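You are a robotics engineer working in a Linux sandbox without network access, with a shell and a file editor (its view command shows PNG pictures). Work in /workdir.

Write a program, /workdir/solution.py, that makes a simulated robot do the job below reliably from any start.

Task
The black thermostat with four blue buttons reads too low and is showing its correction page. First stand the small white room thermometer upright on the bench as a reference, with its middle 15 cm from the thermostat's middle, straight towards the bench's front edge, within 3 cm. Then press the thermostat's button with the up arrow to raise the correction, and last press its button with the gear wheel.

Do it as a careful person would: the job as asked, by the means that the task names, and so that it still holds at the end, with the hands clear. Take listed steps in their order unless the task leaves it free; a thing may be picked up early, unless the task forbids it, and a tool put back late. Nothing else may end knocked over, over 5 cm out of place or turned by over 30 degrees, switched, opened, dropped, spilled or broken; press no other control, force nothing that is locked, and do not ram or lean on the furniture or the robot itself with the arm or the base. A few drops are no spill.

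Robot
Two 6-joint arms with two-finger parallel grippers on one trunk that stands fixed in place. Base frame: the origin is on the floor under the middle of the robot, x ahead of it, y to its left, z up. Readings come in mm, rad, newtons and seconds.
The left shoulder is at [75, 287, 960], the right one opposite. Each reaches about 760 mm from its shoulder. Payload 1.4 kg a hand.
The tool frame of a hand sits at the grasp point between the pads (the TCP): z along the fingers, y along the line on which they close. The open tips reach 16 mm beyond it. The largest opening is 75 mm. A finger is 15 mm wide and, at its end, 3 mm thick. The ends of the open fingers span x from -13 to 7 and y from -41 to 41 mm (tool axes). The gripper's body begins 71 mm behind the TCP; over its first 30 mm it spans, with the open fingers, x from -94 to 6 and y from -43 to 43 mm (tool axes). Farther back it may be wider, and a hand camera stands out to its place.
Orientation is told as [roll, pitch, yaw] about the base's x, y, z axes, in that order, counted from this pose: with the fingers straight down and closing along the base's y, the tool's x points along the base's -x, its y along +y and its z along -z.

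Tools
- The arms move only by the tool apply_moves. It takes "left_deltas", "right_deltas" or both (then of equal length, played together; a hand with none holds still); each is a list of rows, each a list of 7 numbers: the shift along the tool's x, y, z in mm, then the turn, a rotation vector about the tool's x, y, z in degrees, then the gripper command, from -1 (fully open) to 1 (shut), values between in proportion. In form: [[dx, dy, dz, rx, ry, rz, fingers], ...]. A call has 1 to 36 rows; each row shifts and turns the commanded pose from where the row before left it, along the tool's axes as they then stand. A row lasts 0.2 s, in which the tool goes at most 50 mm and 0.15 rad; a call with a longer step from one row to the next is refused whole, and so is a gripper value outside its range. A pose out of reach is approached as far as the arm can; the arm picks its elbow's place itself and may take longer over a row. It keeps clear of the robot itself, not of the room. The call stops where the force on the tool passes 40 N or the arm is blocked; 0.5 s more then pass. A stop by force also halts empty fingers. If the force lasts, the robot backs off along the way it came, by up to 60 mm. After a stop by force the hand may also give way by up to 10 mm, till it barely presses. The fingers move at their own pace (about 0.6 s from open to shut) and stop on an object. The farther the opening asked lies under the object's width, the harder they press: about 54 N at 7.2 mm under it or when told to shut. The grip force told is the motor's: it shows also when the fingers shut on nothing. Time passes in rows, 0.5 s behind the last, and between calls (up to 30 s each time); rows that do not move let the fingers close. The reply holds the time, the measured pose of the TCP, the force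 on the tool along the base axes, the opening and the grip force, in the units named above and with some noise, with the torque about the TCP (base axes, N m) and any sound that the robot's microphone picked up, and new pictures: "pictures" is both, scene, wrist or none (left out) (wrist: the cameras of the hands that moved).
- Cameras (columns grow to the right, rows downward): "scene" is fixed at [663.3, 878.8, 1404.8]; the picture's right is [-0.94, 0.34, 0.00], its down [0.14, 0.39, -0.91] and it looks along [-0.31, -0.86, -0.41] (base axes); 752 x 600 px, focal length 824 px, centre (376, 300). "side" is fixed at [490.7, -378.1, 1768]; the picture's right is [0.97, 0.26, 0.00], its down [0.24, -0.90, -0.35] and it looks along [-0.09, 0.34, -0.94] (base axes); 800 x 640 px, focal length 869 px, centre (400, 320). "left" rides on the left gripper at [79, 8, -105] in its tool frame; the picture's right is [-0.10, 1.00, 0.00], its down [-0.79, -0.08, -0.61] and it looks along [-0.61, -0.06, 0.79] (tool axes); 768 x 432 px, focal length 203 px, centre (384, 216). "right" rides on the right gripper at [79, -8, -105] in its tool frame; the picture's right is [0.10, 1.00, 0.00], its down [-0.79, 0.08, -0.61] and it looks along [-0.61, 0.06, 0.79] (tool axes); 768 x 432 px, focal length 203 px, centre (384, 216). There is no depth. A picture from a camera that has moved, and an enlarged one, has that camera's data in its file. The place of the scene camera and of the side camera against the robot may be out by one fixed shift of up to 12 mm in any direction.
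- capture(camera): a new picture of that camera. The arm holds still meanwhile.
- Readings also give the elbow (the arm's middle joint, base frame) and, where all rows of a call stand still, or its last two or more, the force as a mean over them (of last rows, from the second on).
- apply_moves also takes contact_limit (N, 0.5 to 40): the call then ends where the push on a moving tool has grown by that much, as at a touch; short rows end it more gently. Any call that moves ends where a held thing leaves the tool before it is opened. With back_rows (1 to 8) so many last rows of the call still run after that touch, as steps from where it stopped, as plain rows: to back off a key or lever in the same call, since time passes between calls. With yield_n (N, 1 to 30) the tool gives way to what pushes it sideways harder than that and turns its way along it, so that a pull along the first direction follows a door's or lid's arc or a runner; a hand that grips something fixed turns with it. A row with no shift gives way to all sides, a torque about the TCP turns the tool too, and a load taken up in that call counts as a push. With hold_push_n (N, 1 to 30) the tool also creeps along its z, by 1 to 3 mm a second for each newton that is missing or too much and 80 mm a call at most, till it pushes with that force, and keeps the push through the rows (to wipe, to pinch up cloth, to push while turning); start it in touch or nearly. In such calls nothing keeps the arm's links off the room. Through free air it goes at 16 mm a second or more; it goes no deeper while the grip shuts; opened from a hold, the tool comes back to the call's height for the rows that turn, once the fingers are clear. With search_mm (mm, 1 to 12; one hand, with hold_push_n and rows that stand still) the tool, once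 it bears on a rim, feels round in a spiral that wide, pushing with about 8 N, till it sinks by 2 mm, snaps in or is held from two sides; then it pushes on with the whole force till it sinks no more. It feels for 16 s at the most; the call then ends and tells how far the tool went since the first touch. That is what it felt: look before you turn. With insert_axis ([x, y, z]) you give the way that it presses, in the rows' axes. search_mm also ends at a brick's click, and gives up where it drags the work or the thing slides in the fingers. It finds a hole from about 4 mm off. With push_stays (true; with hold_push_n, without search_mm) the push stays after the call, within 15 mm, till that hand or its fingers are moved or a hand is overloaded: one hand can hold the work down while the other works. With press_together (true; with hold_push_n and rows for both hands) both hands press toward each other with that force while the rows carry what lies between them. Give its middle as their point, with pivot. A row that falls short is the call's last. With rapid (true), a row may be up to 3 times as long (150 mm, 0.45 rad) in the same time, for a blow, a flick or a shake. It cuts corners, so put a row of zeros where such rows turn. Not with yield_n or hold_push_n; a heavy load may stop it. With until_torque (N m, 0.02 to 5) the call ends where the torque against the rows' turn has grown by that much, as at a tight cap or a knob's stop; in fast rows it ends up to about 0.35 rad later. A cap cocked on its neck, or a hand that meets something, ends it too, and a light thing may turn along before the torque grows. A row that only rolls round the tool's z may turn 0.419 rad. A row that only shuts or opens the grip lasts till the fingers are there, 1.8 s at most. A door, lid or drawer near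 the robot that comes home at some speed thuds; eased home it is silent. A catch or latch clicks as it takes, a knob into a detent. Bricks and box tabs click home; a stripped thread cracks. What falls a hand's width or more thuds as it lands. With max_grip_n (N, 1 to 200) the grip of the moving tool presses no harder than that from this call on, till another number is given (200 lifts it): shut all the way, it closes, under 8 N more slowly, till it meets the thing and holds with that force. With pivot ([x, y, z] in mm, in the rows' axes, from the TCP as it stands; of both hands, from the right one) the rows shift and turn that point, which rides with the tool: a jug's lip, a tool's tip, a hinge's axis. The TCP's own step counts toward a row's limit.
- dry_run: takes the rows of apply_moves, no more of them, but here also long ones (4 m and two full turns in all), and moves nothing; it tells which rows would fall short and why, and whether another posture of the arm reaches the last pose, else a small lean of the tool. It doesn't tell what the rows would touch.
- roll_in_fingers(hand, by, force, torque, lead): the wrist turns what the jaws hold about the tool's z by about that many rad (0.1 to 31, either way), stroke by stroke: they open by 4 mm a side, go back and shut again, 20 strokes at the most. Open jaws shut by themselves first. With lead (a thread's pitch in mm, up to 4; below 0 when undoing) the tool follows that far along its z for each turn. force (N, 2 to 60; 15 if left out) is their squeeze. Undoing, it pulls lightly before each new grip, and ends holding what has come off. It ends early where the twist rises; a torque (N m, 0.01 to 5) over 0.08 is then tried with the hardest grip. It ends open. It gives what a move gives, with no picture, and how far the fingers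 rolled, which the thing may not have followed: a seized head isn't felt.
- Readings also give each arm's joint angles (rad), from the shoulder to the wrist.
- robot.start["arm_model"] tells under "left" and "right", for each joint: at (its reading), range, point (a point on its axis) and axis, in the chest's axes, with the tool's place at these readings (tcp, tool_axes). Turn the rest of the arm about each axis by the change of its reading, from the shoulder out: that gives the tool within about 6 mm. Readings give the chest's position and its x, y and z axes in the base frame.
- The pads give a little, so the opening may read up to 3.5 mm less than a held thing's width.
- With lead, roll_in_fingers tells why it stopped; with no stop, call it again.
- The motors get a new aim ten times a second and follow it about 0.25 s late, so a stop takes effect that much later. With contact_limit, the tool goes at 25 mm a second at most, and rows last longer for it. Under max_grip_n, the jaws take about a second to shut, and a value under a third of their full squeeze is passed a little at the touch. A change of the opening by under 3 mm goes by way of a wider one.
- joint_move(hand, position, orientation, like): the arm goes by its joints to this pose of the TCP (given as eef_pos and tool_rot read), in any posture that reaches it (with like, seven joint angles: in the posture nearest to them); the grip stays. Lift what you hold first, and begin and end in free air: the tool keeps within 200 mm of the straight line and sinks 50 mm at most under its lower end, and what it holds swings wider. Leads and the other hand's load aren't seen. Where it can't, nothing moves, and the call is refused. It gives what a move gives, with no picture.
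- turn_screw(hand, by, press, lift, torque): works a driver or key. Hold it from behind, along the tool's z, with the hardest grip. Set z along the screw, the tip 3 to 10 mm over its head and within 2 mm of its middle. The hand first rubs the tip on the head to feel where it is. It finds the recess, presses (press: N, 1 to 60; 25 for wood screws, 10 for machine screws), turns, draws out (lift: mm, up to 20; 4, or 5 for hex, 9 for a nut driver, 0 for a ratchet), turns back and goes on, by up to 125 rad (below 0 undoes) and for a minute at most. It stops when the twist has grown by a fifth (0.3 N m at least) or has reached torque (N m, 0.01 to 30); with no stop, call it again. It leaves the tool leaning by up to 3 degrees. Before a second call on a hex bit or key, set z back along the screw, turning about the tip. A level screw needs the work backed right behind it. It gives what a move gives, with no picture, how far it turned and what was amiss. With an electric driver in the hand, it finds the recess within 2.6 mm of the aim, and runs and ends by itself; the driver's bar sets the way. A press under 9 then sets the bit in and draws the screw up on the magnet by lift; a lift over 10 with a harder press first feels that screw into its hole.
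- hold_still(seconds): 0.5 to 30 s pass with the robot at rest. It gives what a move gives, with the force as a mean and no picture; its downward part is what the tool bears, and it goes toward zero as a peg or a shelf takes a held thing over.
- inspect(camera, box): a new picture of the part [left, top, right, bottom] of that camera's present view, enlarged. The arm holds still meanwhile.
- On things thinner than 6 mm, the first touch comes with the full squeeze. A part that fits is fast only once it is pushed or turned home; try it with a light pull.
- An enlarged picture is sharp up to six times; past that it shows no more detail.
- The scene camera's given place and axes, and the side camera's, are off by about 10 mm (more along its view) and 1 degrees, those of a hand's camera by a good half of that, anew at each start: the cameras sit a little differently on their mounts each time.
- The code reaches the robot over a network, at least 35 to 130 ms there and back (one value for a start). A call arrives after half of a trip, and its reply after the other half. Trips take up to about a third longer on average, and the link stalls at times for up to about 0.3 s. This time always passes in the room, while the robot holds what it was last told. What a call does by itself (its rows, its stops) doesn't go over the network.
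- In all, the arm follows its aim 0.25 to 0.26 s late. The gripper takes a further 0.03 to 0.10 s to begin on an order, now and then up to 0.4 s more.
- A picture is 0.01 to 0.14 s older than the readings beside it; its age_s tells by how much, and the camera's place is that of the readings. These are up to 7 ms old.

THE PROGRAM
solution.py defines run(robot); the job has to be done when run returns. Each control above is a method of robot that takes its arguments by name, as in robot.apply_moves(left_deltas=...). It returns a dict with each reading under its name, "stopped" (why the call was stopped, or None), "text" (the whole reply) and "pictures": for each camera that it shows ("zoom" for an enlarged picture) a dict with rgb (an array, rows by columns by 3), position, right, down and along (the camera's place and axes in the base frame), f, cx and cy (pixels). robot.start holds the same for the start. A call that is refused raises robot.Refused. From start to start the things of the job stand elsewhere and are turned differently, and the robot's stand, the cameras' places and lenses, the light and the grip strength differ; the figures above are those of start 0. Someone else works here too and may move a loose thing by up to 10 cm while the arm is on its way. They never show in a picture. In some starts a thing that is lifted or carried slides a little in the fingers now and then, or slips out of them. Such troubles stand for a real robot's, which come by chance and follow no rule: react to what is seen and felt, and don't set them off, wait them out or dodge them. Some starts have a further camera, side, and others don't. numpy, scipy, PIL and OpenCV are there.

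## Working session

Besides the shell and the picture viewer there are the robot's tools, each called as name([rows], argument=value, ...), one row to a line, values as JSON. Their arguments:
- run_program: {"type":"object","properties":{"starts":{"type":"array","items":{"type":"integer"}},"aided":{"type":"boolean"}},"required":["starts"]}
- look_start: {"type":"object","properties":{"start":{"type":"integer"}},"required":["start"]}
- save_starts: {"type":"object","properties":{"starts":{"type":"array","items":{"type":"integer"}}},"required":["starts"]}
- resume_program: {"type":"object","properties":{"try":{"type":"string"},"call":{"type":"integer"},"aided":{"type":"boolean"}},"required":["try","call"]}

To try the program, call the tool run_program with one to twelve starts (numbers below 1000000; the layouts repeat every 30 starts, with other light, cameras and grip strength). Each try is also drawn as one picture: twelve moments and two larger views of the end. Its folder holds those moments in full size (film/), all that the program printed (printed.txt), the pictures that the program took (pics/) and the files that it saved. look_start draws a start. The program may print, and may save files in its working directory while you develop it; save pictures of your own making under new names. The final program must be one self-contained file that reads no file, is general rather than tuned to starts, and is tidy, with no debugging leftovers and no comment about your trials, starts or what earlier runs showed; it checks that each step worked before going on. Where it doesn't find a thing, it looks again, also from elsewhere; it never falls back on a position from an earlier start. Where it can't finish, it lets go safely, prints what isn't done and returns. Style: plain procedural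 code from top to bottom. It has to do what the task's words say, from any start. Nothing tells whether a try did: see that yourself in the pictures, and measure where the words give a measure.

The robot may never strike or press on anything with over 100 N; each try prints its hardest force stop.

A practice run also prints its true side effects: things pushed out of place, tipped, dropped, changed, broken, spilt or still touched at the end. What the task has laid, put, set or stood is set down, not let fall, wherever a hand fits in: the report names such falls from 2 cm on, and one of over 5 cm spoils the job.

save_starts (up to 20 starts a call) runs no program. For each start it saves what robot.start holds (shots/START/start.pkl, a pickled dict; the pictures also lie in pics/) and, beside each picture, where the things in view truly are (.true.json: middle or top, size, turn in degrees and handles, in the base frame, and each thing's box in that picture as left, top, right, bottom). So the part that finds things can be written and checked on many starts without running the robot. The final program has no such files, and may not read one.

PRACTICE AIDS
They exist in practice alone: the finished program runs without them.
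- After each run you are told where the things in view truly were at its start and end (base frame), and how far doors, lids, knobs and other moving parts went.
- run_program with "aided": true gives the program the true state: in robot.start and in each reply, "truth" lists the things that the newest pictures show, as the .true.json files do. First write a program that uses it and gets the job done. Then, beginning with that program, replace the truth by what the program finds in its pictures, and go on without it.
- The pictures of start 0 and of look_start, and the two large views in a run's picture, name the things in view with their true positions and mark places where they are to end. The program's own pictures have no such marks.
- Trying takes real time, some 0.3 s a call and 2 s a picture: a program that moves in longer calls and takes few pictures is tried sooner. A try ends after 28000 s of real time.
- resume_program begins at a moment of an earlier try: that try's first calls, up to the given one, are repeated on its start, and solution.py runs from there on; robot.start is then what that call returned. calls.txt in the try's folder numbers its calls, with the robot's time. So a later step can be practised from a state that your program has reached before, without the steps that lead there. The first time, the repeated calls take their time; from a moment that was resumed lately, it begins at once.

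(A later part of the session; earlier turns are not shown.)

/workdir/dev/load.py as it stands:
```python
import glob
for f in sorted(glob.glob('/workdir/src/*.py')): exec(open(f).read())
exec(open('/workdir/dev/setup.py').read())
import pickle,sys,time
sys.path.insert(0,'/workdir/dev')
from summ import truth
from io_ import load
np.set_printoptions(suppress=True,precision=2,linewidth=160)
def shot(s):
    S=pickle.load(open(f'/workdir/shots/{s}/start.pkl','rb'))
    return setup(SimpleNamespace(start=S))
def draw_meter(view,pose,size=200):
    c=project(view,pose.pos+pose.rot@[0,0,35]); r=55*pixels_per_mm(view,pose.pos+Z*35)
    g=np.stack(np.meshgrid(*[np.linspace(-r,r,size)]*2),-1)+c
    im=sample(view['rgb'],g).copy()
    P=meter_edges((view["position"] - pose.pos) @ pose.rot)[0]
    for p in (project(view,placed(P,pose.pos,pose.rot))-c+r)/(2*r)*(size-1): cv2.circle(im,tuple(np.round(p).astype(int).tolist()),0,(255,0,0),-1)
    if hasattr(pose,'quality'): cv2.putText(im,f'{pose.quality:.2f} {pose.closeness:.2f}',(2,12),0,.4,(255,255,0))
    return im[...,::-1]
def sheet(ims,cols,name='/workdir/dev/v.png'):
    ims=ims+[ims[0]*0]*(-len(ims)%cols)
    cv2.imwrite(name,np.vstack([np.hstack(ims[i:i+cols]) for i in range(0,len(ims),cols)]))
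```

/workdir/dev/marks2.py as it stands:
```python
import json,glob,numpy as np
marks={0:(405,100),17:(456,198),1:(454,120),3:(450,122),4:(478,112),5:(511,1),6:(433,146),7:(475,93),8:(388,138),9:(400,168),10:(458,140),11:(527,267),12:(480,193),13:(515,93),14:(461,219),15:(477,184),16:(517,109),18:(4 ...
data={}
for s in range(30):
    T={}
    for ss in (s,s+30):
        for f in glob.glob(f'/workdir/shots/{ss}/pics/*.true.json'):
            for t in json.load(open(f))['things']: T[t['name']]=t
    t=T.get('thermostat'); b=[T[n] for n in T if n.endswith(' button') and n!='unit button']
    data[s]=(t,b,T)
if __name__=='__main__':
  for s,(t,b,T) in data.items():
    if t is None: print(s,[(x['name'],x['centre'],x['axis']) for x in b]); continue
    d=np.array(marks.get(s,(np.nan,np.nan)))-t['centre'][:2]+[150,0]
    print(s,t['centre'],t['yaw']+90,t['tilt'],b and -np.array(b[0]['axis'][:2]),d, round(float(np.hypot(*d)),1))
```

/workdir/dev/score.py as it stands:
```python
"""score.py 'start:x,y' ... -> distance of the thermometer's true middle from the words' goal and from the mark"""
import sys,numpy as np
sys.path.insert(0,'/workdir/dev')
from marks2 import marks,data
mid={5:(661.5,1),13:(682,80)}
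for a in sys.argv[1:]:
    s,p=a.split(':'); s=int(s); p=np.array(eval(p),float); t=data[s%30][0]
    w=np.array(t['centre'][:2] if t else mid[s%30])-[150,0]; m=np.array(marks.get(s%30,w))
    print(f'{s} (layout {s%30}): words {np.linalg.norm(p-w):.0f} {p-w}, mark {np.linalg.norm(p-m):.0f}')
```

run_program(starts=[139,140,141,142,144,145])

```text
start 139: the program ran to its end; ended at 171 s after 136 calls; force stops 0; side effects: none; picture: runs/052_start139/film.png
truly, at the start (base frame, mm): room thermometer middle [547.0, -27.0, 829.0], turned 51.0 degrees; work bench top [700.0, 100.0, 800.0], turned -90.0 degrees; up arrow button middle [647.0, 70.0, 855.0], slid to -0.0 (shut 0.0, open 1.0); settings button middle [647.0, 18.0, 855.0], slid to -0.0 (shut 0.0, open 1.0); unit button middle [552.0, -31.0, 858.0], slid to -0.0 (shut 0.0, open 2.0); heater lead middle [558.0, -100.0, 817.0]; down arrow button middle [632.0, 70.0, 855.0], slid to -0.0 (shut 0.0, open 1.0); power button middle [632.0, 18.0, 855.0], slid to -0.0 (shut 0.0, open 1.0); thermostat middle [639.0, 45.0, 828.0], turned -90.0 degrees; heater lock ring middle [633.0, -7.0, 832.0], turned to 0.0 degrees (shut 0.0, open 360.0); heater plug middle [633.0, -18.0, 832.0], turned 93.0 degrees; fan lock ring middle [615.0, -175.0, 808.0], turned to 360.0 degrees (shut 0.0, open 360.0); fan plug middle [616.0, -185.0, 807.0], turned 8.0 degrees; sensor housing middle [681.0, 46.0, 829.0], slid to 0.0 (shut 0.0, open 0.0)
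truly, at the end (base frame, mm): room thermometer middle [483.0, 48.0, 829.0], turned 51.0 degrees; work bench top [700.0, 100.0, 800.0], turned -90.0 degrees; up arrow button middle [647.0, 70.0, 855.0], slid to -0.0 (shut 0.0, open 1.0); settings button middle [647.0, 18.0, 855.0], slid to -0.0 (shut 0.0, open 1.0); pencil middle [680.0, -512.0, 804.0], turned -4.0 degrees
truly, parts that move: up arrow button slides from 0 (shut) to 1 (open) mm: -0 at the start, -0 to -0 on the way, -0 at the end; settings button slides from 0 (shut) to 1 (open) mm: -0 at the start, -0 to -0 on the way, -0 at the end; unit button slides from 0 (shut) to 2 (open) mm: -0 at the start, -0 to -0 on the way, -0 at the end; down arrow button slides from 0 (shut) to 1 (open) mm: -0 at the start, -0 to -0 on the way, -0 at the end; power button slides from 0 (shut) to 1 (open) mm: -0 at the start, -0 to -0 on the way, -0 at the end; heater lock ring turns from 0 (shut) to 360 (open) degrees: 0 at the start, 0 to 0 on the way, 0 at the end; fan lock ring turns from 0 (shut) to 360 (open) degrees: 360 at the start, 360 to 360 on the way, 360 at the end; sensor housing slides from 0 (shut) to 0 (open) mm: 0 at the start, 0 to 0 on the way, 0 at the end
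Done: standing the thermometer 15 cm before the thermostat
Done: pressing the up button
Done: pressing the gear button

start 140: the program ran to its end; ended at 179 s after 141 calls; force stops 0; side effects: none; picture: runs/052_start140/film.png
truly, at the start (base frame, mm): room thermometer middle [495.0, -42.0, 829.0], turned -138.0 degrees; work bench top [700.0, 50.0, 800.0], turned -90.0 degrees; up arrow button middle [591.0, 153.0, 859.0], slid to -0.0 (shut 0.0, open 1.0); settings button middle [591.0, 101.0, 857.0], slid to -0.0 (shut 0.0, open 1.0); down arrow button middle [575.0, 153.0, 860.0], slid to -0.0 (shut 0.0, open 1.0); unit button middle [491.0, -37.0, 858.0], slid to -0.0 (shut 0.0, open 2.0); power button middle [576.0, 101.0, 858.0], slid to -0.0 (shut 0.0, open 1.0); thermostat middle [581.0, 129.0, 832.0], turned -89.0 degrees; heater lock ring middle [576.0, 77.0, 834.0], turned to 0.0 degrees (shut 0.0, open 360.0); heater plug middle [576.0, 66.0, 833.0], turned 132.0 degrees; heater lead middle [605.0, 150.0, 807.0]; sensor housing middle [623.0, 130.0, 831.0], slid to 0.0 (shut 0.0, open 0.0); sensor cap middle [637.0, 131.0, 830.0], turned -89.0 degrees; fan plug middle [616.0, -236.0, 807.0], turned 11.0 degrees; fan lock ring middle [615.0, -225.0, 808.0], turned to 360.0 degrees (shut 0.0, open 360.0)
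truly, at the end (base frame, mm): room thermometer middle [426.0, 139.0, 829.0], turned -137.0 degrees; work bench top [700.0, 50.0, 800.0], turned -90.0 degrees; up arrow button middle [591.0, 152.0, 859.0], slid to -0.0 (shut 0.0, open 1.0); settings button middle [592.0, 101.0, 857.0], slid to -0.0 (shut 0.0, open 1.0); unit button middle [422.0, 143.0, 858.0], slid to -0.0 (shut 0.0, open 2.0); fan plug middle [616.0, -236.0, 807.0], turned 11.0 degrees; down arrow button middle [576.0, 152.0, 860.0], slid to -0.0 (shut 0.0, open 1.0)
truly, parts that move: up arrow button slides from 0 (shut) to 1 (open) mm: -0 at the start, -0 to -0 on the way, -0 at the end; settings button slides from 0 (shut) to 1 (open) mm: -0 at the start, -0 to 0.1 on the way, -0 at the end; down arrow button slides from 0 (shut) to 1 (open) mm: -0 at the start, -0 to -0 on the way, -0 at the end; unit button slides from 0 (shut) to 2 (open) mm: -0 at the start, -0 to -0 on the way, -0 at the end; power button slides from 0 (shut) to 1 (open) mm: -0 at the start, -0 to -0 on the way, -0 at the end; heater lock ring turns from 0 (shut) to 360 (open) degrees: 0 at the start, 0 to 0 on the way, 0 at the end; sensor housing slides from 0 (shut) to 0 (open) mm: 0 at the start, 0 to 0 on the way, 0 at the end; fan lock ring turns from 0 (shut) to 360 (open) degrees: 360 at the start, 360 to 360 on the way, 360 at the end
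Done: standing the thermometer 15 cm before the thermostat
Done: pressing the up button
Done: pressing the gear button

start 141: the program ran to its end; ended at 164 s after 144 calls; force stops 0; side effects: none; picture: runs/052_start141/film.png
truly, at the start (base frame, mm): room thermometer middle [437.0, 40.0, 829.0], turned -28.0 degrees; work bench top [650.0, 100.0, 800.0], turned -90.0 degrees; up arrow button middle [625.0, 185.0, 855.0], slid to -0.0 (shut 0.0, open 1.0); settings button middle [623.0, 133.0, 855.0], slid to -0.0 (shut 0.0, open 1.0); unit button middle [434.0, 35.0, 858.0], slid to -0.0 (shut 0.0, open 2.0); down arrow button middle [610.0, 185.0, 855.0], slid to -0.0 (shut 0.0, open 1.0); heater lead middle [582.0, 188.0, 807.0]; power button middle [608.0, 134.0, 855.0], slid to -0.0 (shut 0.0, open 1.0); thermostat middle [616.0, 160.0, 828.0], turned -93.0 degrees; heater lock ring middle [607.0, 109.0, 832.0], turned to 0.0 degrees (shut 0.0, open 360.0); fan lock ring middle [565.0, -175.0, 808.0], turned to 360.0 degrees (shut 0.0, open 360.0); heater plug middle [607.0, 98.0, 832.0], turned 99.0 degrees; fan plug middle [566.0, -186.0, 807.0], turned 11.0 degrees; sensor housing middle [657.0, 159.0, 829.0], slid to 0.0 (shut 0.0, open 0.0); sensor cap middle [671.0, 159.0, 829.0], turned -93.0 degrees; supply lead middle [649.0, 78.0, 807.0]
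truly, at the end (base frame, mm): room thermometer middle [464.0, 165.0, 829.0], turned -28.0 degrees; work bench top [650.0, 100.0, 800.0], turned -90.0 degrees; up arrow button middle [626.0, 185.0, 855.0], slid to -0.0 (shut 0.0, open 1.0); settings button middle [623.0, 133.0, 855.0], slid to -0.0 (shut 0.0, open 1.0); unit button middle [461.0, 160.0, 858.0], slid to -0.0 (shut 0.0, open 2.0); pencil middle [630.0, -512.0, 804.0], turned -4.0 degrees; cross screwdriver middle [570.0, 700.0, 815.0], turned -78.0 degrees; warming plate middle [665.0, 460.0, 808.0], turned -90.0 degrees; fan plug middle [566.0, -186.0, 807.0], turned 11.0 degrees; fan lock ring middle [565.0, -175.0, 808.0], turned to 360.0 degrees (shut 0.0, open 360.0); heater lead middle [583.0, 188.0, 807.0]
truly, parts that move: up arrow button slides from 0 (shut) to 1 (open) mm: -0 at the start, -0 to -0 on the way, -0 at the end; settings button slides from 0 (shut) to 1 (open) mm: -0 at the start, -0 to -0 on the way, -0 at the end; unit button slides from 0 (shut) to 2 (open) mm: -0 at the start, -0 to -0 on the way, -0 at the end; down arrow button slides from 0 (shut) to 1 (open) mm: -0 at the start, -0 to -0 on the way, -0 at the end; power button slides from 0 (shut) to 1 (open) mm: -0 at the start, -0 to -0 on the way, -0 at the end; heater lock ring turns from 0 (shut) to 360 (open) degrees: 0 at the start, 0 to 0 on the way, 0 at the end; fan lock ring turns from 0 (shut) to 360 (open) degrees: 360 at the start, 360 to 360 on the way, 360 at the end; sensor housing slides from 0 (shut) to 0 (open) mm: 0 at the start, 0 to 0 on the way, 0 at the end
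Done: standing the thermometer 15 cm before the thermostat
Done: pressing the up button
Done: pressing the gear button

start 142: the program ran to its end; ended at 149 s after 136 calls; force stops 0; side effects: none; picture: runs/052_start142/film.png
truly, at the start (base frame, mm): room thermometer middle [392.0, -25.0, 829.0], turned -50.0 degrees; work bench top [700.0, 100.0, 800.0], turned -90.0 degrees; down arrow button middle [558.0, 191.0, 861.0], slid to -0.0 (shut 0.0, open 1.0); unit button middle [387.0, -29.0, 858.0], slid to -0.0 (shut 0.0, open 2.0); thermostat middle [564.0, 168.0, 832.0], turned -90.0 degrees; heater lock ring middle [558.0, 116.0, 834.0], turned to 0.0 degrees (shut 0.0, open 360.0); heater plug middle [558.0, 105.0, 833.0], turned 126.0 degrees; sensor housing middle [606.0, 168.0, 831.0], slid to 0.0 (shut 0.0, open 0.0); heater lead middle [602.0, 199.0, 806.0]; sensor cap middle [619.0, 168.0, 831.0], turned -90.0 degrees; supply lead middle [672.0, 84.0, 807.0]; pencil middle [680.0, -512.0, 804.0], turned -4.0 degrees; fan plug middle [616.0, -186.0, 807.0], turned 11.0 degrees
truly, at the end (base frame, mm): room thermometer middle [406.0, 178.0, 829.0], turned -48.0 degrees; work bench top [700.0, 100.0, 800.0], turned -90.0 degrees; unit button middle [401.0, 174.0, 858.0], slid to -0.0 (shut 0.0, open 2.0); thermostat middle [564.0, 168.0, 832.0], turned -90.0 degrees; pencil middle [680.0, -512.0, 804.0], turned -4.0 degrees; fan plug middle [616.0, -186.0, 807.0], turned 11.0 degrees
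truly, parts that move: down arrow button slides from 0 (shut) to 1 (open) mm: -0 at the start, -0 to -0 on the way, -0 at the end; unit button slides from 0 (shut) to 2 (open) mm: -0 at the start, -0 to -0 on the way, -0 at the end; heater lock ring turns from 0 (shut) to 360 (open) degrees: 0 at the start, 0 to 0 on the way, 0 at the end; sensor housing slides from 0 (shut) to 0 (open) mm: 0 at the start, 0 to 0 on the way, 0 at the end; up arrow button slides from 0 (shut) to 1 (open) mm: -0 at the start, -0 to -0 on the way, -0 at the end; settings button slides from 0 (shut) to 1 (open) mm: -0 at the start, -0 to -0 on the way, -0 at the end; power button slides from 0 (shut) to 1 (open) mm: -0 at the start, -0 to -0 on the way, -0 at the end; output socket slides from 0 (shut) to 0 (open) mm: 0 at the start, 0 to 0 on the way, 0 at the end
Done: standing the thermometer 15 cm before the thermostat
Done: pressing the up button
Done: pressing the gear button

start 144: the program ran to its end; ended at 227 s after 174 calls; force stops 0; side effects: none; picture: runs/052_start144/film.png
truly, at the start (base frame, mm): room thermometer middle [327.0, -208.0, 829.0], turned 77.0 degrees; work bench top [650.0, 50.0, 800.0], turned -90.0 degrees; up arrow button middle [526.0, 32.0, 855.0], slid to -0.0 (shut 0.0, open 1.0); settings button middle [526.0, -20.0, 855.0], slid to -0.0 (shut 0.0, open 1.0); unit button middle [333.0, -209.0, 858.0], slid to -0.0 (shut 0.0, open 2.0); heater lead middle [432.0, -137.0, 815.0]; down arrow button middle [511.0, 32.0, 855.0], slid to -0.0 (shut 0.0, open 1.0); heater plug middle [512.0, -56.0, 832.0], turned 90.0 degrees; power button middle [511.0, -20.0, 855.0], slid to -0.0 (shut 0.0, open 1.0); heater lock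 ring middle [512.0, -45.0, 832.0], turned to 0.0 degrees (shut 0.0, open 360.0); thermostat middle [518.0, 7.0, 828.0], turned -90.0 degrees; warming plate middle [551.0, -258.0, 817.0], turned 119.0 degrees; sensor housing middle [560.0, 8.0, 829.0], slid to 0.0 (shut 0.0, open 0.0); sensor cap middle [573.0, 8.0, 829.0], turned -90.0 degrees; supply lead middle [653.0, -12.0, 807.0]
truly, at the end (base frame, mm): room thermometer middle [380.0, 4.0, 829.0], turned 136.0 degrees; work bench top [650.0, 50.0, 800.0], turned -90.0 degrees; up arrow button middle [526.0, 32.0, 855.0], slid to -0.0 (shut 0.0, open 1.0); settings button middle [526.0, -20.0, 855.0], slid to -0.0 (shut 0.0, open 1.0); warming plate middle [551.0, -258.0, 817.0], turned 119.0 degrees; cross screwdriver middle [570.0, 650.0, 815.0], turned -78.0 degrees; heater lead middle [432.0, -137.0, 815.0]; pencil middle [630.0, -562.0, 804.0], turned -4.0 degrees
truly, parts that move: up arrow button slides from 0 (shut) to 1 (open) mm: -0 at the start, -0 to -0 on the way, -0 at the end; settings button slides from 0 (shut) to 1 (open) mm: -0 at the start, -0 to -0 on the way, -0 at the end; unit button slides from 0 (shut) to 2 (open) mm: -0 at the start, -0 to -0 on the way, -0 at the end; down arrow button slides from 0 (shut) to 1 (open) mm: -0 at the start, -0 to -0 on the way, -0 at the end; power button slides from 0 (shut) to 1 (open) mm: -0 at the start, -0 to -0 on the way, -0 at the end; heater lock ring turns from 0 (shut) to 360 (open) degrees: 0 at the start, 0 to 0 on the way, 0 at the end; sensor housing slides from 0 (shut) to 0 (open) mm: 0 at the start, 0 to 0 on the way, 0 at the end; output socket slides from 0 (shut) to 0 (open) mm: 0 at the start, 0 to 0 on the way, 0 at the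 end
Done: standing the thermometer 15 cm before the thermostat
Done: pressing the up button
Done: pressing the gear button

start 145: the program ran to its end; ended at 183 s after 151 calls; force stops 0; side effects: none; picture: runs/052_start145/film.png
truly, at the start (base frame, mm): room thermometer middle [533.0, -15.0, 829.0], turned 1.0 degrees; work bench top [700.0, 100.0, 800.0], turned -90.0 degrees; up arrow button middle [639.0, 152.0, 857.0], slid to -0.0 (shut 0.0, open 1.0); settings button middle [634.0, 101.0, 856.0], slid to -0.0 (shut 0.0, open 1.0); unit button middle [533.0, -21.0, 858.0], slid to -0.0 (shut 0.0, open 2.0); down arrow button middle [624.0, 153.0, 858.0], slid to -0.0 (shut 0.0, open 1.0); power button middle [619.0, 102.0, 857.0], slid to -0.0 (shut 0.0, open 1.0); heater lock ring middle [616.0, 78.0, 834.0], turned to 0.0 degrees (shut 0.0, open 360.0); thermostat middle [628.0, 129.0, 830.0], turned -96.0 degrees; heater plug middle [615.0, 67.0, 834.0], turned 149.0 degrees; heater lead middle [623.0, 182.0, 806.0]; sensor housing middle [669.0, 125.0, 829.0], slid to 0.0 (shut 0.0, open 0.0); sensor cap middle [683.0, 124.0, 829.0], turned -96.0 degrees; pencil middle [680.0, -512.0, 804.0], turned -4.0 degrees
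truly, at the end (base frame, mm): room thermometer middle [469.0, 138.0, 829.0], turned 41.0 degrees; work bench top [700.0, 100.0, 800.0], turned -90.0 degrees; up arrow button middle [639.0, 151.0, 857.0], slid to -0.0 (shut 0.0, open 1.0); settings button middle [634.0, 100.0, 856.0], slid to -0.0 (shut 0.0, open 1.0); unit button middle [473.0, 134.0, 858.0], slid to -0.0 (shut 0.0, open 2.0); pencil middle [680.0, -512.0, 804.0], turned -4.0 degrees
truly, parts that move: up arrow button slides from 0 (shut) to 1 (open) mm: -0 at the start, -0 to -0 on the way, -0 at the end; settings button slides from 0 (shut) to 1 (open) mm: -0 at the start, -0 to 0.1 on the way, -0 at the end; unit button slides from 0 (shut) to 2 (open) mm: -0 at the start, -0 to -0 on the way, -0 at the end; down arrow button slides from 0 (shut) to 1 (open) mm: -0 at the start, -0 to -0 on the way, -0 at the end; power button slides from 0 (shut) to 1 (open) mm: -0 at the start, -0 to -0 on the way, -0 at the end; heater lock ring turns from 0 (shut) to 360 (open) degrees: 0 at the start, 0 to 0 on the way, 0 at the end; sensor housing slides from 0 (shut) to 0 (open) mm: 0 at the start, 0 to 0 on the way, 0 at the end; output socket slides from 0 (shut) to 0 (open) mm: 0 at the start, 0 to 0 on the way, -0 at the end
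Done: standing the thermometer 15 cm before the thermostat
Done: pressing the up button
Done: pressing the gear button
```

```bash
cd /workdir && python3 dev/score.py 139:483,48 140:426,139 141:464,165 142:406,178 144:380,4 145:469,138; python3 dev/fin.py runs/052_*; cat dev/fin.py | head -60
```

```text
139 (layout 19): words 7 [-6.  3.], mark 7
140 (layout 20): words 11 [-5. 10.], mark 15
141 (layout 21): words 5 [-2.  5.], mark 5
142 (layout 22): words 13 [-8. 10.], mark 16
144 (layout 24): words 12 [12. -3.], mark 12
145 (layout 25): words 13 [-9.  9.], mark 13
exec(open('/workdir/dev/load.py').read())
note=lambda *a:None
from multiprocessing import Pool
def one(d):
    ims=[];p=None
    for f in sorted(glob.glob(d+'/pics/*zoom.png')):
        v=load(f); v['hidden']=np.zeros(v['rgb'].shape[:2],np.uint8)
        if v['position'][2]>1250 or not blue_patches(v): continue
        q=panel_in(v,p)
        if q is None or pixels_per_mm(v,q.pos)<2.5: continue
        p=q; im=face_patch(v,p,FACE*Z,(6.4,10),4)[0]
        top=cv2.morphologyEx(im[...,0],cv2.MORPH_TOPHAT,np.ones((9,9)))
        if np.percentile(top[:25],96)>0.6*np.percentile(top[27:],95): ims.append(cv2.resize(im[...,::-1].astype(np.uint8),(72,46)))
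    ims=[ims[int(round(i))].copy() for i in np.linspace(0,len(ims)-1,12)]
    lab=np.zeros((46,44,3),np.uint8); cv2.putText(lab,d.split('start')[-1],(2,28),0,.45,(255,255,255))
    return np.hstack([lab]+ims)
with Pool(2) as P: cv2.imwrite('/workdir/dev/v.png',np.vstack(P.map(one,sys.argv[1:])))
```

View /workdir/runs/052_start144/film.png

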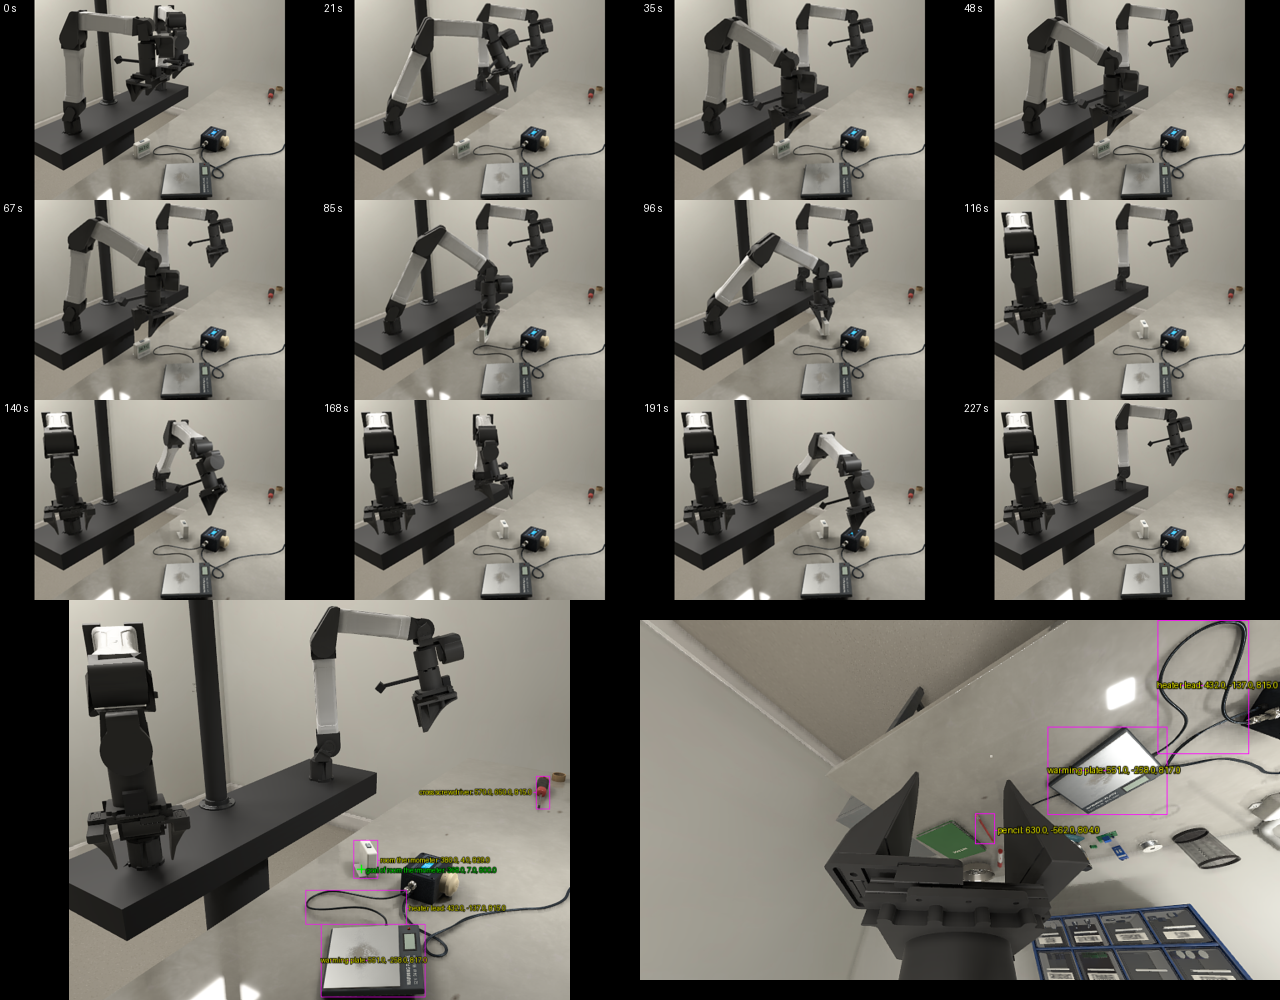

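View /workdir/dev/v.png

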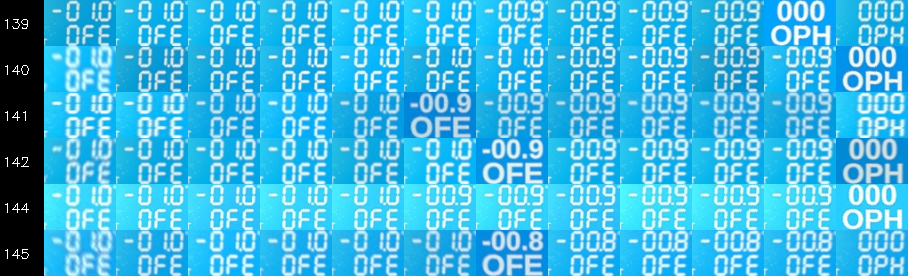

